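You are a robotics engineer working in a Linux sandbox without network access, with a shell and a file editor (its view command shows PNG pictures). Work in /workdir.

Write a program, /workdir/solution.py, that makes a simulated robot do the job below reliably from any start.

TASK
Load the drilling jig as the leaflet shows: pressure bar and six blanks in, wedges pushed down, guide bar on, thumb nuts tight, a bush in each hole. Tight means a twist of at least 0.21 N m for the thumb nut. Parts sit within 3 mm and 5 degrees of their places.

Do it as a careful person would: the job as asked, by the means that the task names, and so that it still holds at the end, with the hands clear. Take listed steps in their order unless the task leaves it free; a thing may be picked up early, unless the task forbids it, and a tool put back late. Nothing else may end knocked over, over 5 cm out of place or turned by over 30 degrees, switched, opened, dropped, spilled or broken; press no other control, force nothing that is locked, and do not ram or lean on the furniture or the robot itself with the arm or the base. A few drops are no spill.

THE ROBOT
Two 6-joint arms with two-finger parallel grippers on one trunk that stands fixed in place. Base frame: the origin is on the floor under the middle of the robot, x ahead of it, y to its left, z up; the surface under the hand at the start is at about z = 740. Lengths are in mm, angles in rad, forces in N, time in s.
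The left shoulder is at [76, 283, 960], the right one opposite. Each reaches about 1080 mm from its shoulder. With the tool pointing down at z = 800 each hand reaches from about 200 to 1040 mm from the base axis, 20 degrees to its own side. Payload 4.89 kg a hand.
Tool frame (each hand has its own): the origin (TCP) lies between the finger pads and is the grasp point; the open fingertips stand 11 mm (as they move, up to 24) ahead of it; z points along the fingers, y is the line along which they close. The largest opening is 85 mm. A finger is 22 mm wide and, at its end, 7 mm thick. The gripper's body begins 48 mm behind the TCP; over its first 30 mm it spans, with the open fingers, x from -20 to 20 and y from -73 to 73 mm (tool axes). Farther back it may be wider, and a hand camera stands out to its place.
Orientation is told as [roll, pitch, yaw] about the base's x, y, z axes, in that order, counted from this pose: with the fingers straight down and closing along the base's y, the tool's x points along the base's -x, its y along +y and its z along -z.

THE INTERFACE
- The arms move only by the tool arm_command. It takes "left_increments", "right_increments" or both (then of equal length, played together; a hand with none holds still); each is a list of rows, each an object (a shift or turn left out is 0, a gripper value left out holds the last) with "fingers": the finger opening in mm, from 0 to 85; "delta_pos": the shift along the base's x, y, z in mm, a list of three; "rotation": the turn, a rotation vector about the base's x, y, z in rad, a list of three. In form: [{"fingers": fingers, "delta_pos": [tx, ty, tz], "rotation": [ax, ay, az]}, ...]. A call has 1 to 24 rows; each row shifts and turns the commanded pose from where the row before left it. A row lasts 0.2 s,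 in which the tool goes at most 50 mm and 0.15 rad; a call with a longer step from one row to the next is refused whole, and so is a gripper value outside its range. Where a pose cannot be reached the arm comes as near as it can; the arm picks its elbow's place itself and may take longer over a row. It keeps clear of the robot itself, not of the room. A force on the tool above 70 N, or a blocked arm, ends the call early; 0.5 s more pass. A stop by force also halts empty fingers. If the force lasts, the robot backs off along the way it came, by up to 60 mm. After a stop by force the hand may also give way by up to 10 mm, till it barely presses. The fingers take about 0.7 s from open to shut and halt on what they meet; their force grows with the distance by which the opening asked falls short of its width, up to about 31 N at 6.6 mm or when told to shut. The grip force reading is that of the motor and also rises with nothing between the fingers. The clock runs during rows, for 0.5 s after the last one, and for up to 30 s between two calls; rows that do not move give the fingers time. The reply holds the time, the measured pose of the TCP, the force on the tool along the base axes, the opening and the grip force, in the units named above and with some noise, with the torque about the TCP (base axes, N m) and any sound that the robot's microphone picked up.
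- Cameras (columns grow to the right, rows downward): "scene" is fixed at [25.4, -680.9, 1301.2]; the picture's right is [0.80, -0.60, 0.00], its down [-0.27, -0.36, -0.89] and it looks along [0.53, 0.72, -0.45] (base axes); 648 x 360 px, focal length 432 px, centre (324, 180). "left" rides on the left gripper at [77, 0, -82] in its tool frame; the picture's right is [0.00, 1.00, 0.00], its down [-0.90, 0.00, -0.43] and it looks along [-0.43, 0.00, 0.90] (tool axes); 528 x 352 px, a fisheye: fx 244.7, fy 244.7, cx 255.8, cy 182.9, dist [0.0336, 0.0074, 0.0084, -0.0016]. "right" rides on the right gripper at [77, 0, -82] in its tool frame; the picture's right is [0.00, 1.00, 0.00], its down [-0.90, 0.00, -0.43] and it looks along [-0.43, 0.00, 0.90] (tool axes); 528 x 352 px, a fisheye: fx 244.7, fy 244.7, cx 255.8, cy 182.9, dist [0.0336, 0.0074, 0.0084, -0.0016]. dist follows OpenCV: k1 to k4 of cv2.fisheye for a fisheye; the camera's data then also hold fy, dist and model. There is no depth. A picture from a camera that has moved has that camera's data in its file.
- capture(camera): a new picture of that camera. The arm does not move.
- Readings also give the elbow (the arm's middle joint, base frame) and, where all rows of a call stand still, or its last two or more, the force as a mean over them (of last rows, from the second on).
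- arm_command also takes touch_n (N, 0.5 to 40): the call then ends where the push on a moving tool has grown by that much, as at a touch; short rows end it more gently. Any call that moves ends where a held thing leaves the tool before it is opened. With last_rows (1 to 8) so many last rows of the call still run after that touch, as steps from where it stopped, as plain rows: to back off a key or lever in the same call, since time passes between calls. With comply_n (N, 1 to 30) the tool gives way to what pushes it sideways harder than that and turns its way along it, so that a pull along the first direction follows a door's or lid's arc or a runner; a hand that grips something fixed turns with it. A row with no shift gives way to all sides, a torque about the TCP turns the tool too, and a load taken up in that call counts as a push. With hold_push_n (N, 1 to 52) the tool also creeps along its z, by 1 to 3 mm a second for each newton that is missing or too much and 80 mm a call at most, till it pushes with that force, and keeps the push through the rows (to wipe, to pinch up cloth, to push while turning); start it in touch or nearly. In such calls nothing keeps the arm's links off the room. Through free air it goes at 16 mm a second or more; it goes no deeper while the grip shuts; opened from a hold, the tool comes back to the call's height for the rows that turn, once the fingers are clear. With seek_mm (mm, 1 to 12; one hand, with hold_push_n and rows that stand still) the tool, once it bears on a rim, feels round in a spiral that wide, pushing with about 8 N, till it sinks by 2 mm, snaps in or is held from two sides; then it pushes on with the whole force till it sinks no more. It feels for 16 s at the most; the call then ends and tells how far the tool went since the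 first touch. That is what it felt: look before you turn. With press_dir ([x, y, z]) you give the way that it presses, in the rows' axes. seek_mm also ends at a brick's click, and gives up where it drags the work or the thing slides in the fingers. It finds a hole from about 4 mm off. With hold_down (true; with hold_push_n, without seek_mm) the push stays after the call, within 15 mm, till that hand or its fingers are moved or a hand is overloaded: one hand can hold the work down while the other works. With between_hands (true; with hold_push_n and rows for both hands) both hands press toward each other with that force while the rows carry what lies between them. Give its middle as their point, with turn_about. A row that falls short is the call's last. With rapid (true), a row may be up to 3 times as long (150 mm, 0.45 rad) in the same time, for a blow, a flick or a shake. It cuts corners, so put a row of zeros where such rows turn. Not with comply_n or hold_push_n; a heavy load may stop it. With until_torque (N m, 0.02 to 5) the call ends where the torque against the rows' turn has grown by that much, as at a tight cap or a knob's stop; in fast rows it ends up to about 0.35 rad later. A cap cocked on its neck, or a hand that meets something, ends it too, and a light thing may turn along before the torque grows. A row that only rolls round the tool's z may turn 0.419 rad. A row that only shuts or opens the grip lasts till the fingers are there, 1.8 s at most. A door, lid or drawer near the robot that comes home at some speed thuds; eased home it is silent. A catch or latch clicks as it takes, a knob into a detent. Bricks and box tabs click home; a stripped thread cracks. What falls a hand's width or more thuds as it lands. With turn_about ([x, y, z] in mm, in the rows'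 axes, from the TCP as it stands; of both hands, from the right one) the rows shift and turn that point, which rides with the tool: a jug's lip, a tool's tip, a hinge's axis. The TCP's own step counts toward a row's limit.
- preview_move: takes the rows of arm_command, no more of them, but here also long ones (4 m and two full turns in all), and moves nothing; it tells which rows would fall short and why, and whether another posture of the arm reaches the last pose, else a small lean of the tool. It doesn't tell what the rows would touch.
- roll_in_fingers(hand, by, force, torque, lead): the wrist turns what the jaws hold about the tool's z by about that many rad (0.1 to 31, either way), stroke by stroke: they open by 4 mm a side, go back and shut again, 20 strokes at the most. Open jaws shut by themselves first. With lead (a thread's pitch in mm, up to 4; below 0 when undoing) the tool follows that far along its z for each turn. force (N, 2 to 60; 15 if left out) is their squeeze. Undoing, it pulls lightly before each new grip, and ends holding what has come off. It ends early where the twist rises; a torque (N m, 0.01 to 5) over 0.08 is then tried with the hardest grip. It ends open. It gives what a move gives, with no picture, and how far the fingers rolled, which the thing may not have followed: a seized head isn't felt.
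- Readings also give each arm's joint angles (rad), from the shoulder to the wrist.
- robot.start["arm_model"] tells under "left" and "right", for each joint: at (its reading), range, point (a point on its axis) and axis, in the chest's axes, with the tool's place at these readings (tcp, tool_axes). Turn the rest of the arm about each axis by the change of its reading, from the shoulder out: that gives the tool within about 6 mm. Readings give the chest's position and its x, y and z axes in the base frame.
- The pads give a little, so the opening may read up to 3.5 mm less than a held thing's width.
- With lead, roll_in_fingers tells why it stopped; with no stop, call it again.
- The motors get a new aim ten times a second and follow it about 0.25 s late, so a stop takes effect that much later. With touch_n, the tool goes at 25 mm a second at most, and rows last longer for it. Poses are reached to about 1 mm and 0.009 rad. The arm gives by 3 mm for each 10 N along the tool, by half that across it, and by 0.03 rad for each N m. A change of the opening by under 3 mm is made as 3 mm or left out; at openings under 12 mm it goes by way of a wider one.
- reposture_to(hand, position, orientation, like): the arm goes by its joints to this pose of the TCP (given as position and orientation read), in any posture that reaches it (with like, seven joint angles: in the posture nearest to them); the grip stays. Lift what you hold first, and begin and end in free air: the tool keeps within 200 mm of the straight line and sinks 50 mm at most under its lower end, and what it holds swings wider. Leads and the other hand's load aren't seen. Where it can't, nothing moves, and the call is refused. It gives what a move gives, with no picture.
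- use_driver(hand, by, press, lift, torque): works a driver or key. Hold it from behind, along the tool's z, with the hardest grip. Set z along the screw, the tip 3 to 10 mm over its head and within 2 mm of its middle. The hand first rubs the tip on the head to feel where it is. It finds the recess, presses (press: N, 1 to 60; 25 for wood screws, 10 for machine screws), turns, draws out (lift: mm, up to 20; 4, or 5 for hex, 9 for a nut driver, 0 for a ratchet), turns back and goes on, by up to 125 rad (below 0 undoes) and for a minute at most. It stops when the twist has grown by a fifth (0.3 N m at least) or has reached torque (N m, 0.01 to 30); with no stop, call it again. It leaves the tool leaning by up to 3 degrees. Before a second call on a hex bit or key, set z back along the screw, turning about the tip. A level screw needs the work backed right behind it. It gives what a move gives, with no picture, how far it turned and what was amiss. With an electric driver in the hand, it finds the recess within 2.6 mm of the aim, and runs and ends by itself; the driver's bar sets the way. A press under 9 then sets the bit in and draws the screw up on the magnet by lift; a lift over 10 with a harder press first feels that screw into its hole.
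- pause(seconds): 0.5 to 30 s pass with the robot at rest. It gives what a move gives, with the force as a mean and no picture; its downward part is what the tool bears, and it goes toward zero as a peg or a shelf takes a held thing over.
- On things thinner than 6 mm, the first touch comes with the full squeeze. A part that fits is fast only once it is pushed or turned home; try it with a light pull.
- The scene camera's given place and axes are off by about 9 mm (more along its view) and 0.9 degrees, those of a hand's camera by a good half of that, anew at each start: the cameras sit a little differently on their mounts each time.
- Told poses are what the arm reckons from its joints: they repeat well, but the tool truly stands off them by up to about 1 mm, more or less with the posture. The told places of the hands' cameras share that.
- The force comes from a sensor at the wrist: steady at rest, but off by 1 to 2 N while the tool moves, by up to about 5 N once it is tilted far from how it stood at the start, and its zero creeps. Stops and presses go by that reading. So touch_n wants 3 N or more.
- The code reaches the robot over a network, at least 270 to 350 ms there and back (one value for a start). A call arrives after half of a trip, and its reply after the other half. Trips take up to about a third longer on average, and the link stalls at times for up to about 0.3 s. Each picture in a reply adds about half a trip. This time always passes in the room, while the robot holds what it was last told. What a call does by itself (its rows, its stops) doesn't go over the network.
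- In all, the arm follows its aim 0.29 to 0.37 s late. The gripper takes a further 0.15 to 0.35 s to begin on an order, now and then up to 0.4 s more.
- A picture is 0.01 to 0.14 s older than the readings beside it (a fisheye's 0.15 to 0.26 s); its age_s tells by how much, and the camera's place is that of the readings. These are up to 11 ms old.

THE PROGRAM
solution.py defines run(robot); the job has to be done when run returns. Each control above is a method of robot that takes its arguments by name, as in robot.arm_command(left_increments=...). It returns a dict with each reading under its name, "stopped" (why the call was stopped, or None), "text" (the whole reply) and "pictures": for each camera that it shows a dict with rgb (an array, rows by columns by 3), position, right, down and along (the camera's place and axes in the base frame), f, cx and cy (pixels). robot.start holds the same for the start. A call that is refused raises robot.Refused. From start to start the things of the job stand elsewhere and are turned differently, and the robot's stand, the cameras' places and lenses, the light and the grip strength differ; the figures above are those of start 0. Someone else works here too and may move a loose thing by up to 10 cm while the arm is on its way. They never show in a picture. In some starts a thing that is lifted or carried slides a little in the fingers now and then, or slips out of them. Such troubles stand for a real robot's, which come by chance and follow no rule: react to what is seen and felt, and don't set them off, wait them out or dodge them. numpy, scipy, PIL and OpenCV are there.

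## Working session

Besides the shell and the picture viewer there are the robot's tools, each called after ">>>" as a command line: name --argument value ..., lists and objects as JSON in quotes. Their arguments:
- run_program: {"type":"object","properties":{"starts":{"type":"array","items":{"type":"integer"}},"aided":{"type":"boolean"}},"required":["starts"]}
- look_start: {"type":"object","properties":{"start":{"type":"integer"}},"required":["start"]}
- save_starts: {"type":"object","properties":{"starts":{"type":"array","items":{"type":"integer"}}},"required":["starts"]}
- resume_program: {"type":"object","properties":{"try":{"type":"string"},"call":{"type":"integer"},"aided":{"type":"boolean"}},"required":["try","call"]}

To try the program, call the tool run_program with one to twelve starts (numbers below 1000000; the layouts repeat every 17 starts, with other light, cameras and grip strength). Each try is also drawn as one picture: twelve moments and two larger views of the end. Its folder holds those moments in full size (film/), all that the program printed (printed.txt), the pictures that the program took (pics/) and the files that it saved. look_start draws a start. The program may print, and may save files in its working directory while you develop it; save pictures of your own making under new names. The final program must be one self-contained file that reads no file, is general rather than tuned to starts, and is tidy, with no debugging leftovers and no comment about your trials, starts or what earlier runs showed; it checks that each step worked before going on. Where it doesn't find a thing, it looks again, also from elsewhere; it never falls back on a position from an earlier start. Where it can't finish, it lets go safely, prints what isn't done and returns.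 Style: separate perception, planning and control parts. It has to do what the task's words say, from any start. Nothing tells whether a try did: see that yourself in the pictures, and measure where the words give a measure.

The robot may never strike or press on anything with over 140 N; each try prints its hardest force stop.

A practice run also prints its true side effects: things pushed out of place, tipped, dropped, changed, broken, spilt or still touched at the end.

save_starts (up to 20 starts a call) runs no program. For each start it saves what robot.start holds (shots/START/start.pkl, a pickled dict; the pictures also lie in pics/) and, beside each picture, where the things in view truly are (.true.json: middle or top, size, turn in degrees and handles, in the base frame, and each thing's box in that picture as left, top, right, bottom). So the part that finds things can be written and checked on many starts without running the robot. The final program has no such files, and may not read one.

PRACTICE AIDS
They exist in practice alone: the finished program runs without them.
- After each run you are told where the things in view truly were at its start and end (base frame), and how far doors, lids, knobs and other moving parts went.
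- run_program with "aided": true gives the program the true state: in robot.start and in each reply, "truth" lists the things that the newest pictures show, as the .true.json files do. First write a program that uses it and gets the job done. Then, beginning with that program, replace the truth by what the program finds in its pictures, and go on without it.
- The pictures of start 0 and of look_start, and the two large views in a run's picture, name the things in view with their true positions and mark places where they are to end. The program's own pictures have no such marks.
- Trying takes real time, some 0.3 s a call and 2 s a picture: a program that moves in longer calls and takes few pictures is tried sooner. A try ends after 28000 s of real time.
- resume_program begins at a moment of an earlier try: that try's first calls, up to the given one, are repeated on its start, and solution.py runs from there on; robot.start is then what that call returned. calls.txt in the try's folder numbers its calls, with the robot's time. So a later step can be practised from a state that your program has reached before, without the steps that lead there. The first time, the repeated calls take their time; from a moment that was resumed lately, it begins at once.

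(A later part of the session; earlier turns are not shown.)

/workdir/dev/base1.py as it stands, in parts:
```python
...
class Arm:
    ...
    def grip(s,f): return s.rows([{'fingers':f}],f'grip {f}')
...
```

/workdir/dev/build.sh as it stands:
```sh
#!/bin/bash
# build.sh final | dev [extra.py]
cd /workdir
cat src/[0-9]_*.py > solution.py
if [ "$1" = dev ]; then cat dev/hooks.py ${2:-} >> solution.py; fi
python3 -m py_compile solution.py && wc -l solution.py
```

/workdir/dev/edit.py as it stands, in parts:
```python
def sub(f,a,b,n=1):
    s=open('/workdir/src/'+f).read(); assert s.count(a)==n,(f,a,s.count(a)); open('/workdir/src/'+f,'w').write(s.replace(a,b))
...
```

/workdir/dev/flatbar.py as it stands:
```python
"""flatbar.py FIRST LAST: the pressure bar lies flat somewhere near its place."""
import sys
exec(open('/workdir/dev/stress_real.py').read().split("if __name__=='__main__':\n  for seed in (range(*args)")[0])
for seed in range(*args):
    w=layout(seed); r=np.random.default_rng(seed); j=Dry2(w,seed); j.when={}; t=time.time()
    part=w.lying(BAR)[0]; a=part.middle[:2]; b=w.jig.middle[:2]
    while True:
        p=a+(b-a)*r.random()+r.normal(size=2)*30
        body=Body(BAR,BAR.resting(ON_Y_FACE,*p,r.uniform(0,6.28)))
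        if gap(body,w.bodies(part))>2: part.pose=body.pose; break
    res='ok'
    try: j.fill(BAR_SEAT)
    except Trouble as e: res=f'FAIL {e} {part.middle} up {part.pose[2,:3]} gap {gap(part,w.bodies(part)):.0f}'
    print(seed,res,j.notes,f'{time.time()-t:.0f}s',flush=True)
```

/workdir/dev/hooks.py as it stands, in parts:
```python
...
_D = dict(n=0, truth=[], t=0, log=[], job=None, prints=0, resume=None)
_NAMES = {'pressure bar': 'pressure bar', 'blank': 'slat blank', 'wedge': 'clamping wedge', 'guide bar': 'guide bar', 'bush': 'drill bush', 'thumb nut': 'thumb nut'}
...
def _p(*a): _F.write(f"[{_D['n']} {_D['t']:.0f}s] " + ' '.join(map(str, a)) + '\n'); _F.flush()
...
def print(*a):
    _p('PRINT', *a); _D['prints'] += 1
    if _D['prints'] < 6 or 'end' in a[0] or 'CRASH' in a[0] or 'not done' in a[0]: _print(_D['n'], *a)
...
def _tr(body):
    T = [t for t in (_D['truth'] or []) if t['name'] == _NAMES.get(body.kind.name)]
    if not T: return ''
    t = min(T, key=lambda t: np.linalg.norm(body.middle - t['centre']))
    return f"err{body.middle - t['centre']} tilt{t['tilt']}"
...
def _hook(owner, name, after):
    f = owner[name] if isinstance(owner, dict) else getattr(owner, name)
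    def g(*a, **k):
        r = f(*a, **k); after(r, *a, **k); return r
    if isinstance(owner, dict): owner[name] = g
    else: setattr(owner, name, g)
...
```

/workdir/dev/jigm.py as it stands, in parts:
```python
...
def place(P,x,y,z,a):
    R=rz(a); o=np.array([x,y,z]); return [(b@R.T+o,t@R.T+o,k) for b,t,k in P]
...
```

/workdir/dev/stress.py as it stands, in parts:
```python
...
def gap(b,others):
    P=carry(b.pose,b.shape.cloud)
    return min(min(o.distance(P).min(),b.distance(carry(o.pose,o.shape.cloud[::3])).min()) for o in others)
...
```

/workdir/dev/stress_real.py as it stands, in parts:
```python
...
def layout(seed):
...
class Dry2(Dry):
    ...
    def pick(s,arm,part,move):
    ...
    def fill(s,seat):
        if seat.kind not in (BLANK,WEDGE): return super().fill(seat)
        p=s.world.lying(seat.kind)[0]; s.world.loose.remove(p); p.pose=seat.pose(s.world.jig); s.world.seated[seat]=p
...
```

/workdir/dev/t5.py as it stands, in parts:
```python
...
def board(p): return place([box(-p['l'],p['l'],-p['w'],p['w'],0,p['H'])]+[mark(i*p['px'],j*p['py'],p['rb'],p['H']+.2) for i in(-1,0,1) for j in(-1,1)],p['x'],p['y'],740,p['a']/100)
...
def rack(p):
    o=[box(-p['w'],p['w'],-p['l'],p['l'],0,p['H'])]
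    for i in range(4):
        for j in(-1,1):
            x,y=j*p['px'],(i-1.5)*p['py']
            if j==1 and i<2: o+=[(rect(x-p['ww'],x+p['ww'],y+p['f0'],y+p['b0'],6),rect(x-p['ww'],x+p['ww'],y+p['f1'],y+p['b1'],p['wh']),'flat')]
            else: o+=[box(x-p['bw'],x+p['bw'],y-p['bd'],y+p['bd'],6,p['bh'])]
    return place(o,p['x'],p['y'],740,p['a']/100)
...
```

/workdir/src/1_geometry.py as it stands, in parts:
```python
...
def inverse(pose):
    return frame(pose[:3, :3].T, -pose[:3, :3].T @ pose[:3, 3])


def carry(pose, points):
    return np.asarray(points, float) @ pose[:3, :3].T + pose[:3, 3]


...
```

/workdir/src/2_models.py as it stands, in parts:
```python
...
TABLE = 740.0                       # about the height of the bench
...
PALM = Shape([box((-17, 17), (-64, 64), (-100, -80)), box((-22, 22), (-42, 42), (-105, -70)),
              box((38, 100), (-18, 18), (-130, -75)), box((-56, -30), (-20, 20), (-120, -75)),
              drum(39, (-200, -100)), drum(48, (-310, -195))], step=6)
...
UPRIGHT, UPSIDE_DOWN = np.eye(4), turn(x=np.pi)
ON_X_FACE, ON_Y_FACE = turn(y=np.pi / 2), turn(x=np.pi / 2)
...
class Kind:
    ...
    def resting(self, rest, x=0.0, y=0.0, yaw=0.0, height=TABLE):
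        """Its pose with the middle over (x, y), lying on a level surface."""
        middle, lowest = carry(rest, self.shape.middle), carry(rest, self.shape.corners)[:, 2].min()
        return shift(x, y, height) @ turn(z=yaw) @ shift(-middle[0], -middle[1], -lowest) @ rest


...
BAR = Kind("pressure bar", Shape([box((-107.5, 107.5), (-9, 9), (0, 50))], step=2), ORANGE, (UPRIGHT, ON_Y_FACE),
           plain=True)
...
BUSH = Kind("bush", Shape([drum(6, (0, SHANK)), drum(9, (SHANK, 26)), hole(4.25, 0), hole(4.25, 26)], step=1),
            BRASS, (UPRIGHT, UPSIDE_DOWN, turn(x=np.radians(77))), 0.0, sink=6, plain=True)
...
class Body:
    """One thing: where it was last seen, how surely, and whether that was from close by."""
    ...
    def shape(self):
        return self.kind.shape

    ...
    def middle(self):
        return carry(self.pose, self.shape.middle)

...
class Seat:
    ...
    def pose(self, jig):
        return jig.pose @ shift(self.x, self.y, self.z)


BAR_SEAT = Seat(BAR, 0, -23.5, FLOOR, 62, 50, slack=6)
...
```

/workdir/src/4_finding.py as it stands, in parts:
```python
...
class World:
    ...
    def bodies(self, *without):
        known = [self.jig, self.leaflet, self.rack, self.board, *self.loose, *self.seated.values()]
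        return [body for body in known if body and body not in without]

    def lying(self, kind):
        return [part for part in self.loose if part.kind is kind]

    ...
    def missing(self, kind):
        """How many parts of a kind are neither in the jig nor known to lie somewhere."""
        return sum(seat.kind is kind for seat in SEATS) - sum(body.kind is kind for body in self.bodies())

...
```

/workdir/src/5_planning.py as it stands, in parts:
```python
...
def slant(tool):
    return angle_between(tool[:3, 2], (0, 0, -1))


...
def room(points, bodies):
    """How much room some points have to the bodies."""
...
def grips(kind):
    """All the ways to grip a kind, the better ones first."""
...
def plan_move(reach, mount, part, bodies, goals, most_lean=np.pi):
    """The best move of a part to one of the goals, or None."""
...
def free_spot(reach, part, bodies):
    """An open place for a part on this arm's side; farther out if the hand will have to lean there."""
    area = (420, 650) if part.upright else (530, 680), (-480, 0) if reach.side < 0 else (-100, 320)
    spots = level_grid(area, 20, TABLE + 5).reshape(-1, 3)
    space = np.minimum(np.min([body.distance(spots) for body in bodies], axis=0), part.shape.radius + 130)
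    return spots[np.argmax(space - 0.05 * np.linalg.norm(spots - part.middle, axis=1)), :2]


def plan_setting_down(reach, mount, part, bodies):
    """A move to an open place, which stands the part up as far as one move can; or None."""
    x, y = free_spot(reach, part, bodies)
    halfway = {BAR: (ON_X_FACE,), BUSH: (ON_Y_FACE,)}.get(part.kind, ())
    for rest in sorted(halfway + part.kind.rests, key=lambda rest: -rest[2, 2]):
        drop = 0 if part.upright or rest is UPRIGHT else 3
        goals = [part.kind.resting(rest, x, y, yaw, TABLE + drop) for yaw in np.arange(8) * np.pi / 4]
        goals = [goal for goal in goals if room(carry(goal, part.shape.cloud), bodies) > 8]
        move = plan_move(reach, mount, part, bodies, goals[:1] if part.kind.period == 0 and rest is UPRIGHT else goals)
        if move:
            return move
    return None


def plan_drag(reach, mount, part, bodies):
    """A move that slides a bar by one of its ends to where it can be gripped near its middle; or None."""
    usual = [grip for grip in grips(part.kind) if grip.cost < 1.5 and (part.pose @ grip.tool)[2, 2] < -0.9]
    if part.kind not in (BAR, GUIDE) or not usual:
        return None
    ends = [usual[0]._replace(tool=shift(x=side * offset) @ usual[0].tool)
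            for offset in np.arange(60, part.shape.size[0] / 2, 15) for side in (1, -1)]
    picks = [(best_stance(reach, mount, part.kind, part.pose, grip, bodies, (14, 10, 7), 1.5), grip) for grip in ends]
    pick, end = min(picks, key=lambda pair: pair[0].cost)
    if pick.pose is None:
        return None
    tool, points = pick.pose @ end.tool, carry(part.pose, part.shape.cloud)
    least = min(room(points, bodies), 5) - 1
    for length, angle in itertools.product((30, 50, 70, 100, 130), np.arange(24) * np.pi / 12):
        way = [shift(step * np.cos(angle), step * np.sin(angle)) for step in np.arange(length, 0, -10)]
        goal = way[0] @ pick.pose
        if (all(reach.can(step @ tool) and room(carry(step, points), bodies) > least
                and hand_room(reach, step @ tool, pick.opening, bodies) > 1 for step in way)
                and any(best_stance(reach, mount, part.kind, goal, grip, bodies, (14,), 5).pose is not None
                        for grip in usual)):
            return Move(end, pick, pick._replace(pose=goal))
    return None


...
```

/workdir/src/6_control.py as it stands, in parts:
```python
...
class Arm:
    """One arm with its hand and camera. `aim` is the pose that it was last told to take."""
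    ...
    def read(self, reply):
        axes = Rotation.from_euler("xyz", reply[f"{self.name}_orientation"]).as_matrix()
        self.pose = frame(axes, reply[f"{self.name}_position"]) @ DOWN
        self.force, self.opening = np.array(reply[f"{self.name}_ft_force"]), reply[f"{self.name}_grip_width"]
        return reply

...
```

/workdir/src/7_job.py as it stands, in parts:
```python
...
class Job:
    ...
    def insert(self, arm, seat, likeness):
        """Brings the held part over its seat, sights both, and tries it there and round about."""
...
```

```bash
cd /workdir && grep -h "left the\|slipped\|leaves" runs/05[6-7]_*/log.txt | head -30; grep -c "" runs/058_start206/log.txt; ls runs/058_start206; grep -i "left the\|out of" runs/05[89]_*/calls.txt | head
```

```text
[342 1185s]    ! arm_command stopped in row 6 (right hand): the held thing left the tool; the commanded pose is now the measured one ['heard: thud']
[342 1185s] PRINT trouble: the right arm did not arrive: stopped in row 6 (right hand): the held thing left the tool; the commanded pose is now the measured one
[310 775s]    ! arm_command stopped in row 6 (right hand): the held thing left the tool; the commanded pose is now the measured one []
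[377 1261s]    ! arm_command stopped in row 11 (right hand): the held thing left the tool; the commanded pose is now the measured one ['heard: thud']
[377 1261s] PRINT trouble: the right arm did not arrive: stopped in row 11 (right hand): the held thing left the tool; the commanded pose is now the measured one
[311 1114s]    ! arm_command stopped in row 4 (right hand): the held thing left the tool; the commanded pose is now the measured one []
[311 1114s] PRINT trouble: the right arm did not arrive: stopped in row 4 (right hand): the held thing left the tool; the commanded pose is now the measured one
calls.txt
film.png
printed.txt
solution.pygrep: runs/058_start206/log.txt: No such file or directory
```

```bash
cd /workdir && cat > /tmp/t.py <<'EOF'
import sys
sys.argv=['x','9','10']
exec(open('/workdir/dev/stress_real.py').read().split("if __name__=='__main__':\n  for seed in (range(*args)")[0])
for seed in (9,0,1):
    w=layout(seed); r=np.random.default_rng(seed); j=Dry2(w,seed); j.when={}; t=time.time()
    part=w.lying(BAR)[0]; a=part.middle[:2]; b=w.jig.middle[:2]
    while True:
        p=a+(b-a)*r.random()+r.normal(size=2)*30
        body=Body(BAR,BAR.resting(ON_Y_FACE,*p,r.uniform(0,6.28)))
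        if gap(body,w.bodies(part))>2: part.pose=body.pose; break
    P=j.plan
    def plan(parts,ways):
        r=P(parts,ways); part,arm,m,make=r; a,b=m.pick.pose@m.grip.tool,m.place.pose@m.grip.tool
        print(arm.name,part.middle,'x',part.pose[:3,0],'y',part.pose[:3,1],'lean',np.degrees(m.grip.lean),'slant',np.degrees([slant(a),slant(b)]),'toolz',a[:3,2],b[:3,2],'self',room(carry(m.grip.tool,PALM.cloud),[Body(BAR,np.eye(4))]))
        return r
    j.plan=plan
    try: j.fill(BAR_SEAT)
    except Trouble as e: print(e)
    print(w.jig.middle,w.leaflet.middle,w.rack.middle,w.board.middle)
for g in grips(BAR): print(np.degrees(g.lean).round(),g.width,round(room(carry(g.tool,PALM.cloud),[Body(BAR,np.eye(4))])),end=' | ')
EOF
python3 /tmp/t.py
```

```text
left [518.45  79.07 749.  ] x [0.15 0.99 0.  ] y [-0.  0.  1.] lean 90.0 slant [0. 0.] toolz [ 0. -0. -1.] [ 0. -0. -1.] self 25.0
right [530. 140. 752.] x [0. 1. 0.] y [-0.  0.  1.] lean 90.0 slant [52. 38.] toolz [ 0.    0.79 -0.62] [ 0.62  0.   -0.79] self 6.6916493268989825
right [ 530.  -300.   850.5] x [ 0.  0. -1.] y [-1.  0.  0.] lean 90.0 slant [38. 38.] toolz [-0.62  0.   -0.79] [-0.62  0.   -0.79] self 5.821420457011087
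right [ 530.  -320.   850.5] x [-0. -0.  1.] y [ 1. -0.  0.] lean 90.0 slant [38. 38.] toolz [-0.62  0.   -0.79] [-0.62  0.   -0.79] self 5.821420457011087
right [ 530.  -320.   850.5] x [-0. -0.  1.] y [ 1. -0.  0.] lean 90.0 slant [38. 38.] toolz [-0.62  0.   -0.79] [-0.62  0.   -0.79] self 5.821420457011087
right [ 530.  -320.   850.5] x [-0. -0.  1.] y [ 1. -0.  0.] lean 90.0 slant [38. 38.] toolz [-0.62  0.   -0.79] [-0.62  0.   -0.79] self 5.821420457011087
the pressure bar is not to be brought to the jig
[625.07 -78.56 822.46] [936.79 -82.29 878.5 ] [671.65 201.52 755.5 ] [ 654.15 -383.67  749.  ]
right [518.87  90.91 749.  ] x [0.07 1.   0.  ] y [-0.  0.  1.] lean 90.0 slant [0. 0.] toolz [ 0.  0. -1.] [ 0. -0. -1.] self 25.0
right [ 670. -480.  752.] x [-0.71 -0.71 -0.  ] y [-0.  0.  1.] lean 90.0 slant [38. 52.] toolz [-0.44 -0.44 -0.79] [ 0.79 -0.   -0.62] self 25.0
right [ 670.  -480.   850.5] x [ 0.  0. -1.] y [-1.  0.  0.] lean 38.000000000146684 slant [52. 38.] toolz [-0.    0.79 -0.62] [-0.   -0.62 -0.79] self 13.697191614110118
right [ 670. -480.  765.] x [-0. -1.  0.] y [ 1. -0.  0.] lean 0.00011459665254114654 slant [0.   0.03] toolz [ 0.  0. -1.] [ 0. -0. -1.] self 25.0
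[622.62  19.19 822.52] [936.4   50.05 878.5 ] [546.02 258.52 755.5 ] [ 651.78 -285.82  749.  ]
right [603.02 -49.67 749.  ] x [-0.08  1.    0.  ] y [-0. -0.  1.] lean 90.0 slant [38. 52.] toolz [ 0.05 -0.61 -0.79] [ 0.    0.79 -0.62] self 18.90716020864339
right [ 530.  -480.   850.5] x [-0.  0.  1.] y [-0. -1.  0.] lean 38.000000000146684 slant [52. 38.] toolz [-0.79 -0.   -0.62] [ 0.62  0.   -0.79] self 13.697191614110118
right [ 530. -480.  765.] x [1. 0. 0.] y [0. 1. 0.] lean 0.00011459665254114654 slant [0.   0.05] toolz [ 0.  0. -1.] [-0.  0. -1.] self 25.0
[722.64 -33.78 822.52] [1046.74   60.    878.5 ] [583.77 224.28 755.5 ] [ 884.58 -292.32  749.  ]
0.0 18 25 | 0.0 18 25 | 0.0 18 25 | 0.0 18 25 | 0.0 18 25 | 0.0 18 25 | 0.0 18 25 | 0.0 18 25 | 0.0 18 25 | 0.0 18 25 | 0.0 18 25 | 90.0 50 25 | 0.0 18 25 | 0.0 18 25 | 0.0 18 25 | 90.0 50 25 | 90.0 50 25 | 8.0 18 25 | 8.0 18 25 | 90.0 50 25 | 90.0 50 25 | 15.0 18 25 | 15.0 18 25 | 90.0 50 25 | 90.0 50 25 | 21.0 18 25 | 21.0 18 25 | 90.0 50 25 | 90.0 50 25 | 26.0 18 25 | 26.0 18 25 | 90.0 50 25 | 90.0 50 25 | 0.0 18 25 | 0.0 18 25 | 31.0 18 25 | 31.0 18 20 | 90.0 50 25 | 90.0 50 25 | 38.0 18 25 | 38.0 18 14 | 90.0 50 25 | 90.0 50 19 | 45.0 18 12 | 45.0 18 7 | 90.0 50 20 | 90.0 50 11 | 52.0 18 4 | 52.0 18 2 | 90.0 50 7 | 90.0 50 6 | 0.0 18 25 | 90.0 50 25 | 90.0 50 25 | 90.0 50 25 | 0.0 18 25 | 90.0 50 25 | 90.0 50 25 | 90.0 50 25 | 90.0 50 25 | 90.0 50 25 | 90.0 50 25 | 90.0 50 25 | 90.0 50 25 | 90.0 50 25 | 
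```

```bash
cd /workdir && cat dev/edit.py && python3 - <<'EOF'
import sys; sys.path.insert(0,'dev')
from edit import *
s=open('src/5_planning.py').read()
a=s.index('def plan_setting_down'); b=s.index('def plan_drag')
s=s[:a]+'''def plan_setting_down(reach, mount, part, bodies):
    """A move to an open place, which stands the part up as far as one move can; or None."""
    kind, spot = part.kind, free_spot(reach, part, bodies)

    def goals(rest):
        drop = 0 if part.upright or rest is UPRIGHT else 3
        yaws = np.arange(1 if kind.period == 0 and rest is UPRIGHT else 8) * np.pi / 4
        poses = [kind.resting(rest, *spot, yaw, TABLE + drop) for yaw in yaws]
        poses = [pose for pose in poses if room(carry(pose, kind.shape.cloud), bodies) > 8]
        if kind is BAR and rest is ON_X_FACE:  # on its end it is only halfway
            return [pose for pose in poses if plan_move(reach, mount, Body(kind, pose), bodies, goals(UPRIGHT))]
        return poses

    halfway = {BAR: (ON_X_FACE,), BUSH: (ON_Y_FACE,)}.get(kind, ())
    for rest in sorted(halfway + kind.rests, key=lambda rest: -rest[2, 2]):
        move = plan_move(reach, mount, part, bodies, goals(rest))
        if move:
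            return move
    return None


'''+s[b:]
open('src/5_planning.py','w').write(s)
EOF
(timeout 550 python3 dev/flatbar.py 0 17 > /tmp/s1.txt 2>&1 &  timeout 550 python3 dev/flatbar.py 17 34 > /tmp/s2.txt 2>&1; wait); cat /tmp/s1.txt /tmp/s2.txt
```

```text
def sub(f,a,b,n=1):
    s=open('/workdir/src/'+f).read(); assert s.count(a)==n,(f,a,s.count(a)); open('/workdir/src/'+f,'w').write(s.replace(a,b))
def between(f,start,end,new):
    s=open('/workdir/src/'+f).read(); i=s.index(start); j=s.index(end,i); open('/workdir/src/'+f,'w').write(s[:i]+new+s[j:])
0 ok ['aside pres', 'aside pres', 'aside pres'] 10s
1 ok ['aside pres', 'aside pres'] 5s
2 ok ['aside pres', 'aside pres'] 8s
3 ok ['aside pres', 'aside pres'] 4s
4 ok ['aside pres', 'aside pres'] 5s
5 ok ['aside pres', 'aside pres'] 4s
6 ok ['aside pres', 'aside pres'] 4s
7 ok ['aside pres', 'aside pres'] 4s
8 ok ['aside pres', 'aside pres'] 5s
9 ok ['aside pres', 'aside pres', 'aside pres'] 15s
10 FAIL there is no room to grip the pressure bar [524.56 -38.97 749.  ] up [0. 1. 0.] gap 2 [] 9s
11 ok ['aside pres', 'aside pres'] 4s
12 ok ['aside pres', 'aside pres'] 5s
13 ok ['aside pres', 'aside pres'] 5s
14 ok ['aside pres', 'aside pres'] 4s
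15 ok ['aside pres', 'aside pres'] 4s
16 ok ['aside pres', 'aside pres'] 4s
17 ok ['aside pres', 'aside pres'] 6s
18 ok ['aside pres', 'aside pres'] 5s
19 ok ['aside pres', 'aside pres'] 7s
20 ok ['aside pres', 'aside pres'] 4s
21 ok ['aside pres', 'aside pres'] 5s
22 ok ['aside pres', 'aside pres'] 3s
23 ok ['aside pres', 'aside pres'] 5s
24 FAIL there is no room to grip the pressure bar [575.35   3.22 749.  ] up [0. 1. 0.] gap 13 [] 7s
25 ok ['aside pres', 'aside pres'] 5s
26 ok ['aside pres', 'aside pres'] 7s
27 ok ['aside pres', 'aside pres', 'aside pres'] 10s
28 ok ['aside pres', 'aside pres'] 6s
29 ok ['aside pres', 'aside pres'] 5s
30 ok ['aside pres', 'aside pres'] 4s
31 ok ['aside pres', 'aside pres'] 4s
32 ok ['aside pres', 'aside pres'] 5s
33 ok ['aside pres', 'aside pres'] 5s
```

```bash
cd /workdir && python3 - <<'EOF'
import sys; sys.path.insert(0,'dev')
from edit import *
sub('5_planning.py','''    usual = [grip for grip in grips(part.kind) if grip.cost < 1.5 and (part.pose @ grip.tool)[2, 2] < -0.9]
''','''    usual = [grip for grip in grips(part.kind) if slant(part.pose @ grip.tool) < 0.1][:8]
''')
EOF
python3 dev/flatbar.py 10 11; python3 dev/flatbar.py 24 25
cat > dev/ex_slip.py <<'EOF'


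# slip test: opens the fingers somewhere on the way to the jig, and lets the program recover
_R = np.random.default_rng(int(_time.time() * 1000) % 100000)
_LEFT = {}
_insert = Job.insert
def _slip_insert(self, arm, seat, likeness):
    k = seat.kind.name
    if _LEFT.setdefault(k, _SLIPS.get(k, 0)) > 0 and (k != 'bush' or _R.random() < 0.6):
        _LEFT[k] -= 1; _D['armed'] = True
    return _insert(self, arm, seat, likeness)
Job.insert = _slip_insert
_play = Arm.play
def _slip_play(self, poses, opening=None, **options):
    if self.part and _D.get('armed') and not options:
        _D['armed'] = False
        k = max(1, int(len(poses) * _R.uniform(_FROM, 0.95)))
        _play(self, poses[:k]); _play(self, [self.aim], self.width + 12); _play(self, [self.aim] * 3); _play(self, [self.aim], 0)
        _p('SLIP', self.part.kind.name, carry(inverse(_D['job'].world.jig.pose) @ self.pose @ self.held, self.part.shape.middle))
        return 'the held thing left the tool'
    return _play(self, poses, opening, **options)
Arm.play = _slip_play
_hook(globals(), 'find_strays', lambda r, kind, *a: _p('strays', kind.name, ' '.join(f'{b.score:.2f}{b.middle.round()}z{b.pose[2, 2]:.1f}' for b in r[:4]), _tr(r[0]) if r else ''))
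def _again(r, w, kind, *a, **k):
    _p('AGAIN', kind.name, 'missing', w.missing(kind), [f'{b.score:.2f}{b.middle.round()} {_tr(b)}' for b in w.lying(kind)], 'TRUTH', [(carry(inverse(w.jig.pose), t['centre']).round().tolist(), t['tilt']) for t in _D['truth'] if t['name'] == _NAMES[kind.name]] if w.missing(kind) else '')
_hook(World, 'find_again', _again)
EOF
(cat dev/ex_slip.py; echo "_SLIPS={'pressure bar':1,'guide bar':1,'bush':2}; _FROM=0.3") > /tmp/x.py; dev/build.sh dev /tmp/x.py
```

```text
10 FAIL there is no room to grip the pressure bar [524.56 -38.97 749.  ] up [0. 1. 0.] gap 2 [] 7s
24 FAIL there is no room to grip the pressure bar [575.35   3.22 749.  ] up [0. 1. 0.] gap 13 [] 5s
2054 solution.py
```

>>> run_program --starts '[120,121,122,123,124,125,126,127]' --aided true

```text
start 120: the program ran to its end; ended at 1760 s after 505 calls; force stops 0; side effects: none; picture: runs/062_start120/film.png
truly, at the start (base frame, mm): pressure bar middle [596.0, -21.0, 765.0], turned -91.0 degrees; guide bar middle [509.0, -52.0, 748.0], turned 99.0 degrees; slat blank middle [507.0, 229.0, 806.0], turned -70.0 degrees; slat blank middle [552.0, 246.0, 806.0], turned -70.0 degrees; slat blank middle [597.0, 262.0, 806.0], turned -70.0 degrees; slat blank middle [642.0, 279.0, 806.0], turned -70.0 degrees; slat blank middle [616.0, 210.0, 806.0], turned -70.0 degrees; slat blank middle [661.0, 227.0, 806.0], turned -70.0 degrees; clamping wedge middle [526.0, 176.0, 786.0], turned -70.0 degrees; clamping wedge middle [571.0, 193.0, 786.0], turned -70.0 degrees; drill bush middle [604.0, -229.0, 753.0], turned -17.0 degrees; drill bush middle [823.0, -454.0, 753.0], turned -144.0 degrees; drill bush middle [803.0, -253.0, 748.0], turned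 -116.0 degrees; drill bush middle [494.0, -315.0, 753.0], turned 61.0 degrees; drill bush middle [839.0, 41.0, 753.0], turned -21.0 degrees; drill bush middle [546.0, -333.0, 753.0], turned -94.0 degrees
truly, at the end (base frame, mm): pressure bar middle [717.0, -31.0, 785.0], turned -90.0 degrees; guide bar middle [739.0, -30.0, 888.0], turned 90.0 degrees; slat blank middle [738.0, -81.0, 820.0], turned -90.0 degrees; slat blank middle [738.0, -115.0, 820.0], turned -90.0 degrees; slat blank middle [738.0, -13.0, 820.0], turned -90.0 degrees; slat blank middle [738.0, 55.0, 820.0], turned -90.0 degrees; slat blank middle [738.0, 21.0, 820.0], turned -90.0 degrees; slat blank middle [738.0, -47.0, 820.0], turned -90.0 degrees; clamping wedge middle [703.0, 20.0, 805.0], turned -90.0 degrees; clamping wedge middle [703.0, -82.0, 806.0], turned -90.0 degrees; drill bush middle [739.0, 21.0, 895.0], turned -8.0 degrees; drill bush middle [739.0, -47.0, 894.0], turned -56.0 degrees; drill bush middle [738.0, 55.0, 894.0], turned -51.0 degrees; drill bush middle [739.0, -13.0, 894.0], turned 139.0 degrees; drill bush middle [764.0, 26.0, 833.0], turned -28.0 degrees; drill bush middle [739.0, -81.0, 894.0], turned -34.0 degrees
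71 trouble: the right arm did not arrive: the held thing left the tool
305 trouble: the right arm did not arrive: the held thing left the tool
397 trouble: the left arm did not arrive: the held thing left the tool
418 trouble: the right arm did not arrive: the held thing left the tool
503 trouble: there is no room to grip the bush
505 not done: bush in place, bush pushed down, last look
505 end; cpu 344 seated 17

start 121: the program ran to its end; ended at 1845 s after 576 calls; force stops 0; side effects: none; picture: runs/062_start121/film.png
truly, at the start (base frame, mm): pressure bar middle [542.0, -80.0, 765.0], turned 41.0 degrees; guide bar middle [628.0, -287.0, 748.0], turned 178.0 degrees; slat blank middle [536.0, 120.0, 806.0], turned -61.0 degrees; slat blank middle [578.0, 143.0, 806.0], turned -61.0 degrees; slat blank middle [620.0, 167.0, 806.0], turned -61.0 degrees; slat blank middle [661.0, 190.0, 806.0], turned -61.0 degrees; slat blank middle [647.0, 118.0, 806.0], turned -61.0 degrees; slat blank middle [689.0, 141.0, 806.0], turned -61.0 degrees; clamping wedge middle [563.0, 71.0, 786.0], turned -61.0 degrees; clamping wedge middle [605.0, 94.0, 786.0], turned -61.0 degrees; drill bush middle [518.0, -218.0, 753.0], turned 158.0 degrees; drill bush middle [420.0, -360.0, 753.0], turned 153.0 degrees; drill bush middle [806.0, -524.0, 753.0], turned 44.0 degrees; drill bush middle [846.0, -206.0, 753.0], turned 27.0 degrees; drill bush middle [564.0, -392.0, 753.0], turned 63.0 degrees; drill bush middle [550.0, -463.0, 753.0], turned 161.0 degrees
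truly, at the end (base frame, mm): pressure bar middle [717.0, -81.0, 785.0], turned 90.0 degrees; guide bar middle [737.0, -79.0, 888.0], turned -90.0 degrees; slat blank middle [738.0, -165.0, 820.0], turned -90.0 degrees; slat blank middle [738.0, -131.0, 820.0], turned -90.0 degrees; slat blank middle [738.0, -97.0, 820.0], turned -90.0 degrees; slat blank middle [738.0, 5.0, 820.0], turned -90.0 degrees; slat blank middle [738.0, -29.0, 820.0], turned -90.0 degrees; slat blank middle [738.0, -63.0, 820.0], turned -90.0 degrees; clamping wedge middle [703.0, -132.0, 806.0], turned -90.0 degrees; clamping wedge middle [703.0, -30.0, 806.0], turned -90.0 degrees; drill bush middle [737.0, 5.0, 894.0], turned 148.0 degrees; drill bush middle [737.0, -96.0, 894.0], turned -146.0 degrees; drill bush middle [738.0, -131.0, 894.0], turned -44.0 degrees; drill bush middle [738.0, -164.0, 894.0], turned -139.0 degrees; drill bush middle [738.0, -62.0, 894.0], turned 124.0 degrees; drill bush middle [737.0, -28.0, 894.0], turned -129.0 degrees
52 trouble: the right arm did not arrive: the held thing left the tool
273 trouble: the right arm did not arrive: the held thing left the tool
405 trouble: the right arm did not arrive: the held thing left the tool
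424 trouble: the right arm did not arrive: the held thing left the tool
576 end; cpu 179 seated 18

start 122: the program ran to its end; ended at 650 s after 256 calls; force stops 0; side effects: none; picture: runs/062_start122/film.png
truly, at the start (base frame, mm): pressure bar middle [473.0, -11.0, 765.0], turned -89.0 degrees; guide bar middle [623.0, -198.0, 748.0], turned -1.0 degrees; slat blank middle [440.0, 230.0, 806.0], turned -68.0 degrees; slat blank middle [485.0, 249.0, 806.0], turned -68.0 degrees; slat blank middle [529.0, 267.0, 806.0], turned -68.0 degrees; slat blank middle [573.0, 285.0, 806.0], turned -68.0 degrees; slat blank middle [550.0, 215.0, 806.0], turned -68.0 degrees; slat blank middle [595.0, 233.0, 806.0], turned -68.0 degrees; clamping wedge middle [461.0, 179.0, 786.0], turned -68.0 degrees; clamping wedge middle [506.0, 197.0, 786.0], turned -68.0 degrees; drill bush middle [550.0, -333.0, 753.0], turned 105.0 degrees; drill bush middle [446.0, -310.0, 753.0], turned -7.0 degrees; drill bush middle [385.0, -202.0, 753.0], turned -1.0 degrees; drill bush middle [894.0, -354.0, 753.0], turned 4.0 degrees; drill bush middle [769.0, -147.0, 753.0], turned -76.0 degrees; drill bush middle [428.0, -86.0, 753.0], turned -123.0 degrees
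truly, at the end (base frame, mm): pressure bar middle [617.0, 19.0, 785.0], turned -90.0 degrees; guide bar middle [641.0, 19.0, 903.0], turned 89.0 degrees; slat blank middle [638.0, 3.0, 820.0], turned -90.0 degrees; slat blank middle [638.0, -31.0, 820.0], turned -90.0 degrees; slat blank middle [638.0, 37.0, 820.0], turned -90.0 degrees; slat blank middle [638.0, 105.0, 820.0], turned -90.0 degrees; slat blank middle [638.0, 71.0, 820.0], turned -90.0 degrees; slat blank middle [638.0, -65.0, 820.0], turned -90.0 degrees; clamping wedge middle [603.0, -31.0, 806.0], turned -90.0 degrees; clamping wedge middle [603.0, 71.0, 806.0], turned -90.0 degrees; drill bush middle [550.0, -333.0, 753.0], turned 105.0 degrees; drill bush middle [446.0, -310.0, 753.0], turned -7.0 degrees; drill bush middle [385.0, -202.0, 753.0], turned -1.0 degrees; drill bush middle [894.0, -354.0, 753.0], turned 4.0 degrees; drill bush middle [769.0, -147.0, 753.0], turned -76.0 degrees; drill bush middle [428.0, -86.0, 753.0], turned -123.0 degrees
55 trouble: the right arm did not arrive: the held thing left the tool
246 trouble: the right arm did not arrive: the held thing left the tool
254 trouble: there is no room to grip the guide bar
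254 trouble: there is no room to grip the guide bar
254 trouble: there is no room to grip the guide bar
256 not done: guide bar in place, thumb nut in place, bush in place, bush pushed down, last look
256 end; cpu 102 seated 9

start 123: the program ran to its end; ended at 1689 s after 523 calls; force stops 0; side effects: none; picture: runs/062_start123/film.png
truly, at the start (base frame, mm): pressure bar middle [437.0, -106.0, 765.0], turned 178.0 degrees; guide bar middle [628.0, -240.0, 748.0], turned 0.0 degrees; slat blank middle [430.0, 261.0, 806.0], turned -85.0 degrees; slat blank middle [478.0, 264.0, 806.0], turned -85.0 degrees; slat blank middle [526.0, 268.0, 806.0], turned -85.0 degrees; slat blank middle [574.0, 272.0, 806.0], turned -85.0 degrees; slat blank middle [530.0, 213.0, 806.0], turned -85.0 degrees; slat blank middle [578.0, 216.0, 806.0], turned -85.0 degrees; clamping wedge middle [435.0, 205.0, 786.0], turned -85.0 degrees; clamping wedge middle [482.0, 209.0, 786.0], turned -85.0 degrees; drill bush middle [888.0, -325.0, 753.0], turned -24.0 degrees; drill bush middle [776.0, -189.0, 753.0], turned 153.0 degrees; drill bush middle [733.0, -149.0, 753.0], turned 138.0 degrees; drill bush middle [570.0, -404.0, 753.0], turned 79.0 degrees; drill bush middle [716.0, -22.0, 753.0], turned 136.0 degrees; drill bush middle [343.0, -254.0, 753.0], turned -73.0 degrees
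truly, at the end (base frame, mm): pressure bar middle [617.0, -30.0, 785.0], turned 90.0 degrees; guide bar middle [638.0, -30.0, 888.0], turned 90.0 degrees; slat blank middle [638.0, -80.0, 820.0], turned -90.0 degrees; slat blank middle [638.0, -116.0, 820.0], turned -90.0 degrees; slat blank middle [638.0, -47.0, 820.0], turned -90.0 degrees; slat blank middle [638.0, 55.0, 820.0], turned -90.0 degrees; slat blank middle [638.0, 21.0, 820.0], turned -90.0 degrees; slat blank middle [638.0, -13.0, 820.0], turned -90.0 degrees; clamping wedge middle [603.0, 20.0, 806.0], turned -90.0 degrees; clamping wedge middle [603.0, -82.0, 806.0], turned -90.0 degrees; drill bush middle [638.0, -115.0, 894.0], turned 26.0 degrees; drill bush middle [637.0, -81.0, 894.0], turned -129.0 degrees; drill bush middle [637.0, -13.0, 894.0], turned 58.0 degrees; drill bush middle [637.0, -47.0, 894.0], turned 137.0 degrees; drill bush middle [638.0, 55.0, 894.0], turned 64.0 degrees; drill bush middle [638.0, 21.0, 894.0], turned -33.0 degrees
68 trouble: the right arm did not arrive: the held thing left the tool
288 trouble: the right arm did not arrive: the held thing left the tool
359 trouble: the right arm did not arrive: the held thing left the tool
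378 trouble: the right arm did not arrive: the held thing left the tool
523 end; cpu 143 seated 18

start 124: the program ran to its end; ended at 961 s after 372 calls; force stops 0; side effects: none; picture: runs/062_start124/film.png
truly, at the start (base frame, mm): pressure bar middle [409.0, -104.0, 765.0], turned 174.0 degrees; guide bar middle [672.0, -249.0, 748.0], turned 2.0 degrees; slat blank middle [625.0, 289.0, 806.0], turned -117.0 degrees; slat blank middle [668.0, 267.0, 806.0], turned -117.0 degrees; slat blank middle [710.0, 245.0, 806.0], turned -117.0 degrees; slat blank middle [753.0, 223.0, 806.0], turned -117.0 degrees; slat blank middle [685.0, 195.0, 806.0], turned -117.0 degrees; slat blank middle [727.0, 173.0, 806.0], turned -117.0 degrees; clamping wedge middle [599.0, 239.0, 786.0], turned -117.0 degrees; clamping wedge middle [642.0, 217.0, 786.0], turned -117.0 degrees; drill bush middle [807.0, -91.0, 753.0], turned 173.0 degrees; drill bush middle [671.0, -413.0, 753.0], turned -92.0 degrees; drill bush middle [459.0, -234.0, 753.0], turned 174.0 degrees; drill bush middle [567.0, -125.0, 753.0], turned 55.0 degrees; drill bush middle [758.0, -182.0, 753.0], turned 86.0 degrees; drill bush middle [786.0, 65.0, 753.0], turned -56.0 degrees
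truly, at the end (base frame, mm): pressure bar middle [667.0, -31.0, 785.0], turned -90.0 degrees; guide bar middle [590.0, -88.0, 829.0], turned 33.0 degrees; slat blank middle [688.0, 21.0, 820.0], turned -90.0 degrees; slat blank middle [688.0, 55.0, 820.0], turned -90.0 degrees; slat blank middle [688.0, -12.0, 820.0], turned -90.0 degrees; slat blank middle [688.0, -80.0, 820.0], turned -90.0 degrees; slat blank middle [688.0, -115.0, 820.0], turned -90.0 degrees; slat blank middle [688.0, -47.0, 820.0], turned -90.0 degrees; clamping wedge middle [653.0, -82.0, 805.0], turned -90.0 degrees; clamping wedge middle [653.0, 21.0, 806.0], turned -90.0 degrees; drill bush middle [807.0, -91.0, 753.0], turned 173.0 degrees; drill bush middle [671.0, -413.0, 753.0], turned -92.0 degrees; drill bush middle [459.0, -234.0, 753.0], turned 174.0 degrees; drill bush middle [603.0, -78.0, 753.0], turned 154.0 degrees; drill bush middle [479.0, -420.0, 753.0], turned 86.0 degrees; drill bush middle [786.0, 65.0, 753.0], turned -56.0 degrees
65 trouble: the right arm did not arrive: the held thing left the tool
259 trouble: the right arm did not arrive: the held thing left the tool
357 trouble: no guide bar is to be found
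370 trouble: there is no room to grip the guide bar
370 trouble: there is no room to grip the guide bar
372 not done: guide bar in place, thumb nut in place, bush in place, bush pushed down, last look
372 end; cpu 151 seated 9

start 125: the program ran to its end; ended at 1616 s after 617 calls; force stops 0; side effects: dj bush4 on the floor; picture: runs/062_start125/film.png
truly, at the start (base frame, mm): pressure bar middle [592.0, -36.0, 765.0], turned -100.0 degrees; guide bar middle [671.0, -231.0, 748.0], turned -2.0 degrees; slat blank middle [582.0, 225.0, 806.0], turned -72.0 degrees; slat blank middle [628.0, 240.0, 806.0], turned -72.0 degrees; slat blank middle [673.0, 255.0, 806.0], turned -72.0 degrees; slat blank middle [719.0, 270.0, 806.0], turned -72.0 degrees; slat blank middle [691.0, 202.0, 806.0], turned -72.0 degrees; slat blank middle [736.0, 217.0, 806.0], turned -72.0 degrees; clamping wedge middle [600.0, 172.0, 786.0], turned -72.0 degrees; clamping wedge middle [645.0, 187.0, 786.0], turned -72.0 degrees; drill bush middle [661.0, -466.0, 753.0], turned -134.0 degrees; drill bush middle [539.0, -289.0, 753.0], turned 147.0 degrees; drill bush middle [795.0, -28.0, 753.0], turned 62.0 degrees; drill bush middle [593.0, -307.0, 753.0], turned 96.0 degrees; drill bush middle [382.0, -177.0, 753.0], turned 178.0 degrees; drill bush middle [789.0, -148.0, 753.0], turned 160.0 degrees
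truly, at the end (base frame, mm): pressure bar middle [667.0, -31.0, 785.0], turned -90.0 degrees; guide bar middle [709.0, -305.0, 748.0], turned -1.0 degrees; slat blank middle [688.0, -115.0, 820.0], turned -90.0 degrees; slat blank middle [688.0, -13.0, 820.0], turned -90.0 degrees; slat blank middle [688.0, 21.0, 820.0], turned -90.0 degrees; slat blank middle [688.0, 55.0, 820.0], turned -90.0 degrees; slat blank middle [688.0, -81.0, 820.0], turned -90.0 degrees; slat blank middle [688.0, -47.0, 820.0], turned -90.0 degrees; clamping wedge middle [653.0, -81.0, 806.0], turned -90.0 degrees; clamping wedge middle [653.0, 21.0, 805.0], turned -90.0 degrees; drill bush middle [661.0, -466.0, 753.0], turned -134.0 degrees; drill bush middle [539.0, -289.0, 753.0], turned 147.0 degrees; drill bush middle [795.0, -28.0, 753.0], turned 62.0 degrees; drill bush middle [382.0, -177.0, 753.0], turned 178.0 degrees; drill bush middle [789.0, -148.0, 753.0], turned 160.0 degrees; thumb nut middle [487.0, -50.0, 750.0], turned 21.0 degrees
52 trouble: the right arm did not arrive: the held thing left the tool
247 trouble: the right arm did not arrive: the held thing left the tool
345 trouble: no guide bar is to be found
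435 trouble: no guide bar is to be found
525 trouble: no guide bar is to be found
617 not done: guide bar in place, thumb nut in place, bush in place, bush pushed down, last look
617 end; cpu 339 seated 9

start 126: the program ran to its end; ended at 2159 s after 720 calls; force stops 0; side effects: none; picture: runs/062_start126/film.png
truly, at the start (base frame, mm): pressure bar middle [464.0, 7.0, 765.0], turned -168.0 degrees; guide bar middle [623.0, -232.0, 748.0], turned -11.0 degrees; slat blank middle [511.0, 267.0, 806.0], turned -81.0 degrees; slat blank middle [558.0, 275.0, 806.0], turned -81.0 degrees; slat blank middle [605.0, 282.0, 806.0], turned -81.0 degrees; slat blank middle [653.0, 289.0, 806.0], turned -81.0 degrees; slat blank middle [614.0, 227.0, 806.0], turned -81.0 degrees; slat blank middle [661.0, 234.0, 806.0], turned -81.0 degrees; clamping wedge middle [519.0, 212.0, 786.0], turned -81.0 degrees; clamping wedge middle [567.0, 219.0, 786.0], turned -81.0 degrees; drill bush middle [765.0, 5.0, 753.0], turned 144.0 degrees; drill bush middle [506.0, -344.0, 753.0], turned 173.0 degrees; drill bush middle [802.0, -45.0, 753.0], turned -95.0 degrees; drill bush middle [600.0, -381.0, 753.0], turned 55.0 degrees; drill bush middle [867.0, -306.0, 753.0], turned -142.0 degrees; drill bush middle [579.0, -324.0, 753.0], turned -145.0 degrees
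truly, at the end (base frame, mm): pressure bar middle [667.0, -30.0, 785.0], turned -90.0 degrees; guide bar middle [687.0, -30.0, 888.0], turned 90.0 degrees; slat blank middle [688.0, -13.0, 820.0], turned -90.0 degrees; slat blank middle [688.0, -115.0, 820.0], turned -90.0 degrees; slat blank middle [688.0, 21.0, 820.0], turned -90.0 degrees; slat blank middle [688.0, 55.0, 820.0], turned -90.0 degrees; slat blank middle [688.0, -81.0, 820.0], turned -90.0 degrees; slat blank middle [688.0, -47.0, 820.0], turned -90.0 degrees; clamping wedge middle [653.0, -82.0, 806.0], turned -90.0 degrees; clamping wedge middle [653.0, 20.0, 806.0], turned -90.0 degrees; drill bush middle [687.0, 21.0, 894.0], turned 38.0 degrees; drill bush middle [531.0, -60.0, 748.0], turned -42.0 degrees; drill bush middle [687.0, 55.0, 894.0], turned -133.0 degrees; drill bush middle [600.0, -381.0, 753.0], turned 55.0 degrees; drill bush middle [867.0, -306.0, 753.0], turned -142.0 degrees; drill bush middle [579.0, -324.0, 753.0], turned -145.0 degrees
66 trouble: the right arm did not arrive: the held thing left the tool
258 trouble: the right arm did not arrive: the held thing left the tool
273 trouble: the right hand does not hold the guide bar as it should
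342 trouble: the right arm did not arrive: the held thing left the tool
380 trouble: the right arm did not arrive: the held thing left the tool
720 not done: bush in place, bush pushed down, last look
720 end; cpu 295 seated 14

start 127: the program ran to its end; ended at 3707 s after 1246 calls; force stops 0; side effects: none; picture: runs/062_start127/film.png
truly, at the start (base frame, mm): pressure bar middle [493.0, 74.0, 765.0], turned -84.0 degrees; guide bar middle [608.0, -205.0, 748.0], turned 0.0 degrees; slat blank middle [475.0, 343.0, 806.0], turned -109.0 degrees; slat blank middle [521.0, 327.0, 806.0], turned -109.0 degrees; slat blank middle [566.0, 311.0, 806.0], turned -109.0 degrees; slat blank middle [611.0, 295.0, 806.0], turned -109.0 degrees; slat blank middle [547.0, 258.0, 806.0], turned -109.0 degrees; slat blank middle [592.0, 242.0, 806.0], turned -109.0 degrees; clamping wedge middle [457.0, 290.0, 786.0], turned -109.0 degrees; clamping wedge middle [502.0, 274.0, 786.0], turned -109.0 degrees; drill bush middle [481.0, -397.0, 753.0], turned 8.0 degrees; drill bush middle [626.0, -383.0, 753.0], turned 105.0 degrees; drill bush middle [396.0, -50.0, 753.0], turned 44.0 degrees; drill bush middle [552.0, -36.0, 748.0], turned 82.0 degrees; drill bush middle [528.0, -93.0, 753.0], turned -49.0 degrees; drill bush middle [369.0, -288.0, 753.0], turned 119.0 degrees
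truly, at the end (base frame, mm): pressure bar middle [617.0, 19.0, 785.0], turned -90.0 degrees; guide bar middle [428.0, -141.0, 748.0], turned 102.0 degrees; slat blank middle [638.0, -65.0, 820.0], turned -90.0 degrees; slat blank middle [638.0, 71.0, 820.0], turned -90.0 degrees; slat blank middle [638.0, 105.0, 820.0], turned -90.0 degrees; slat blank middle [638.0, 37.0, 820.0], turned -90.0 degrees; slat blank middle [638.0, 3.0, 820.0], turned -90.0 degrees; slat blank middle [638.0, -30.0, 820.0], turned -90.0 degrees; clamping wedge middle [603.0, -31.0, 801.0], turned -90.0 degrees; clamping wedge middle [603.0, 71.0, 806.0], turned -90.0 degrees; drill bush middle [481.0, -397.0, 753.0], turned 8.0 degrees; drill bush middle [626.0, -383.0, 753.0], turned 105.0 degrees; drill bush middle [291.0, -72.0, 748.0], turned -16.0 degrees; drill bush middle [571.0, -481.0, 753.0], turned 56.0 degrees; drill bush middle [524.0, -116.0, 748.0], turned 0.0 degrees; drill bush middle [369.0, -288.0, 753.0], turned 119.0 degrees
95 trouble: the right arm did not arrive: the held thing left the tool
263 trouble: the blank does not go in
391 trouble: the right arm did not arrive: the held thing left the tool
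600 trouble: the guide bar is not to be brought to the jig
858 trouble: the guide bar is not to be brought to the jig
1246 not done: guide bar in place, thumb nut in place, bush in place, bush pushed down, last look
1246 end; cpu 1158 seated 9
```

```bash
cd /workdir && for s in 120 122 124; do echo "=== $s"; grep -n "SLIP\|AGAIN\|strays\|NOPLAN\|PRINT\|in seat\|foreign" runs/062_start$s/log.txt | cut -c1-260 | tail -22; done
```

```text
=== 120
389:[406 1377s] strays bush 0.81[764.  26. 833.]z1.0 0.76[764.  25. 836.]z1.0 0.58[763.  26. 838.]z-1.0 0.58[764.  26. 838.]z-1.0 err[ 0.1 -0.   0.5] tilt0
394:[406 1377s]    in seat []
395:[406 1377s]    foreign False [764.1  26.  833.5]
396:[406 1377s] AGAIN bush missing 0 ['0.68[ 604. -229.  753.] err[0.4 0.1 0. ] tilt0', '0.58[ 494. -316.  753.] err[ 0.5 -0.8  0. ] tilt0', '0.56[ 823. -455.  753.] err[ 0.2 -1.1  0. ] tilt0', '0.56[ 546. -334.  753.] err[ 0.1 -0.7  0. ] tilt0', '0.69[764.  2
402:[418 1424s] SLIP bush [ 137.6 -101.5  191.4]
403:[418 1424s] PRINT trouble: the right arm did not arrive: the held thing left the tool
453:[426 1440s] strays bush 0.41[ 713. -124.  817.]z0.2 0.37[ 712. -124.  820.]z0.2 0.34[ 713. -126.  818.]z-0.1 0.33[712. -36. 821.]z-0.6 err[75.1 62.8 69.3] tilt77
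458:[426 1440s]    in seat []
459:[426 1440s]    foreign False [ 637.4 -187.   748.7]
460:[426 1440s] AGAIN bush missing 0 ['0.58[ 494. -316.  753.] err[ 0.5 -0.8  0. ] tilt0', '0.56[ 823. -455.  753.] err[ 0.2 -1.1  0. ] tilt0', '0.56[ 546. -334.  753.] err[ 0.1 -0.7  0. ] tilt0', '0.69[764.  26. 833.] err[ 0.1 -0.   0.5] tilt0', '0.60[ 637. -
510:[503 1724s] NOPLAN [('bush', array([764.1,  26. , 833.5]))]
511:[503 1724s] PRINT trouble: there is no room to grip the bush
512:[503 1724s] NOPLAN [('bush', array([764.1,  26. , 833.5]))]
513:[503 1724s] PRINT trouble: there is no room to grip the bush
514:[503 1724s] NOPLAN [('bush', array([764.1,  26. , 833.5]))]
515:[503 1724s] PRINT trouble: there is no room to grip the bush
516:[503 1724s] NOPLAN [('bush', array([764.1,  26. , 833.5]))]
517:[503 1724s] PRINT trouble: there is no room to grip the bush
518:[503 1724s] NOPLAN [('bush', array([764.1,  26. , 833.5]))]
519:[503 1724s] PRINT trouble: there is no room to grip the bush
520:[505 1760s] PRINT not done: bush in place, bush pushed down, last look
521:[505 1760s] PRINT end; cpu 344 seated 17
=== 122
16:[55 142s] SLIP pressure bar [  0.1 -23.7 106.4]
17:[55 142s] PRINT trouble: the right arm did not arrive: the held thing left the tool
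77:[63 157s] strays pressure bar 0.91[616.  20. 783.]z1.0 0.91[616.  20. 784.]z1.0 0.91[616.  20. 784.]z-1.0 0.91[616.  20. 783.]z-1.0 err[ 0.1 -0.  -1.7] tilt0
91:[63 157s]    in seat [(array([615.8,  19.9, 784. ]), 0.91)]
92:[63 157s]    foreign False [615.8  19.9 784. ]
93:[63 157s] AGAIN pressure bar missing 0 ['0.91[616.  20. 784.] err[-0.2 -0.1 -1. ] tilt0'] TRUTH 
188:[246 610s] SLIP guide bar [  0.1   0.5 186.4]
189:[246 610s] PRINT trouble: the right arm did not arrive: the held thing left the tool
249:[254 625s] strays guide bar 0.57[653.  94. 894.]z-0.1 0.52[662. 156. 823.]z0.1 0.43[652.  54. 891.]z0.1 0.43[655.  19. 843.]z-0.1 err[11.5 75.1 -9. ] tilt7
257:[254 625s]    in seat []
258:[254 625s]    foreign False [652.5  94.1 894. ]
259:[254 625s] AGAIN guide bar missing 0 ['0.48[653.  94. 894.] err[11.5 75.1 -9. ] tilt7'] TRUTH 
260:[254 625s] NOPLAN [('guide bar', array([652.5,  94.1, 894. ]))]
261:[254 625s] PRINT trouble: there is no room to grip the guide bar
262:[254 625s] NOPLAN [('guide bar', array([652.5,  94.1, 894. ]))]
263:[254 625s] PRINT trouble: there is no room to grip the guide bar
264:[254 625s] NOPLAN [('guide bar', array([652.5,  94.1, 894. ]))]
265:[254 625s] PRINT trouble: there is no room to grip the guide bar
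266:[254 625s] NOPLAN [('guide bar', array([652.5,  94.1, 894. ]))]
267:[254 625s] PRINT trouble: there is no room to grip the guide bar
268:[256 650s] PRINT not done: guide bar in place, thumb nut in place, bush in place, bush pushed down, last look
269:[256 650s] PRINT end; cpu 102 seated 9
=== 124
217:[315 804s] AGAIN guide bar missing 1 [] TRUTH [([58.0, -98.0, 89.0], 122)]
219:[333 847s]    in seat []
220:[333 847s] AGAIN guide bar missing 1 [] TRUTH [([58.0, -98.0, 89.0], 122)]
222:[346 881s] strays guide bar  
223:[346 881s]    in seat []
224:[346 881s] AGAIN guide bar missing 1 [] TRUTH [([58.0, -98.0, 89.0], 122)]
226:[357 909s] strays guide bar  
227:[357 909s]    in seat []
228:[357 909s] AGAIN guide bar missing 1 [] TRUTH [([58.0, -98.0, 89.0], 122)]
229:[357 909s] PRINT trouble: no guide bar is to be found
231:[370 940s] strays guide bar 0.70[590. -89. 829.]z-0.5 0.37[593. -90. 825.]z-0.3 0.32[595. -87. 820.]z-0.8 0.32[596. -87. 820.]z-0.8 err[ 0.4 -0.5  0.2] tilt122
232:[370 940s]    in seat []
233:[370 940s]    foreign False [590.4 -88.5 829.2]
234:[370 940s] AGAIN guide bar missing 0 ['0.60[590. -89. 829.] err[ 0.4 -0.5  0.2] tilt122'] TRUTH 
235:[370 940s] NOPLAN [('guide bar', array([590.4, -88.5, 829.2]))]
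236:[370 940s] PRINT trouble: there is no room to grip the guide bar
237:[370 940s] NOPLAN [('guide bar', array([590.4, -88.5, 829.2]))]
238:[370 940s] PRINT trouble: there is no room to grip the guide bar
239:[370 940s] NOPLAN [('guide bar', array([590.4, -88.5, 829.2]))]
240:[370 940s] PRINT trouble: there is no room to grip the guide bar
241:[372 961s] PRINT not done: guide bar in place, thumb nut in place, bush in place, bush pushed down, last look
242:[372 961s] PRINT end; cpu 151 seated 9
```

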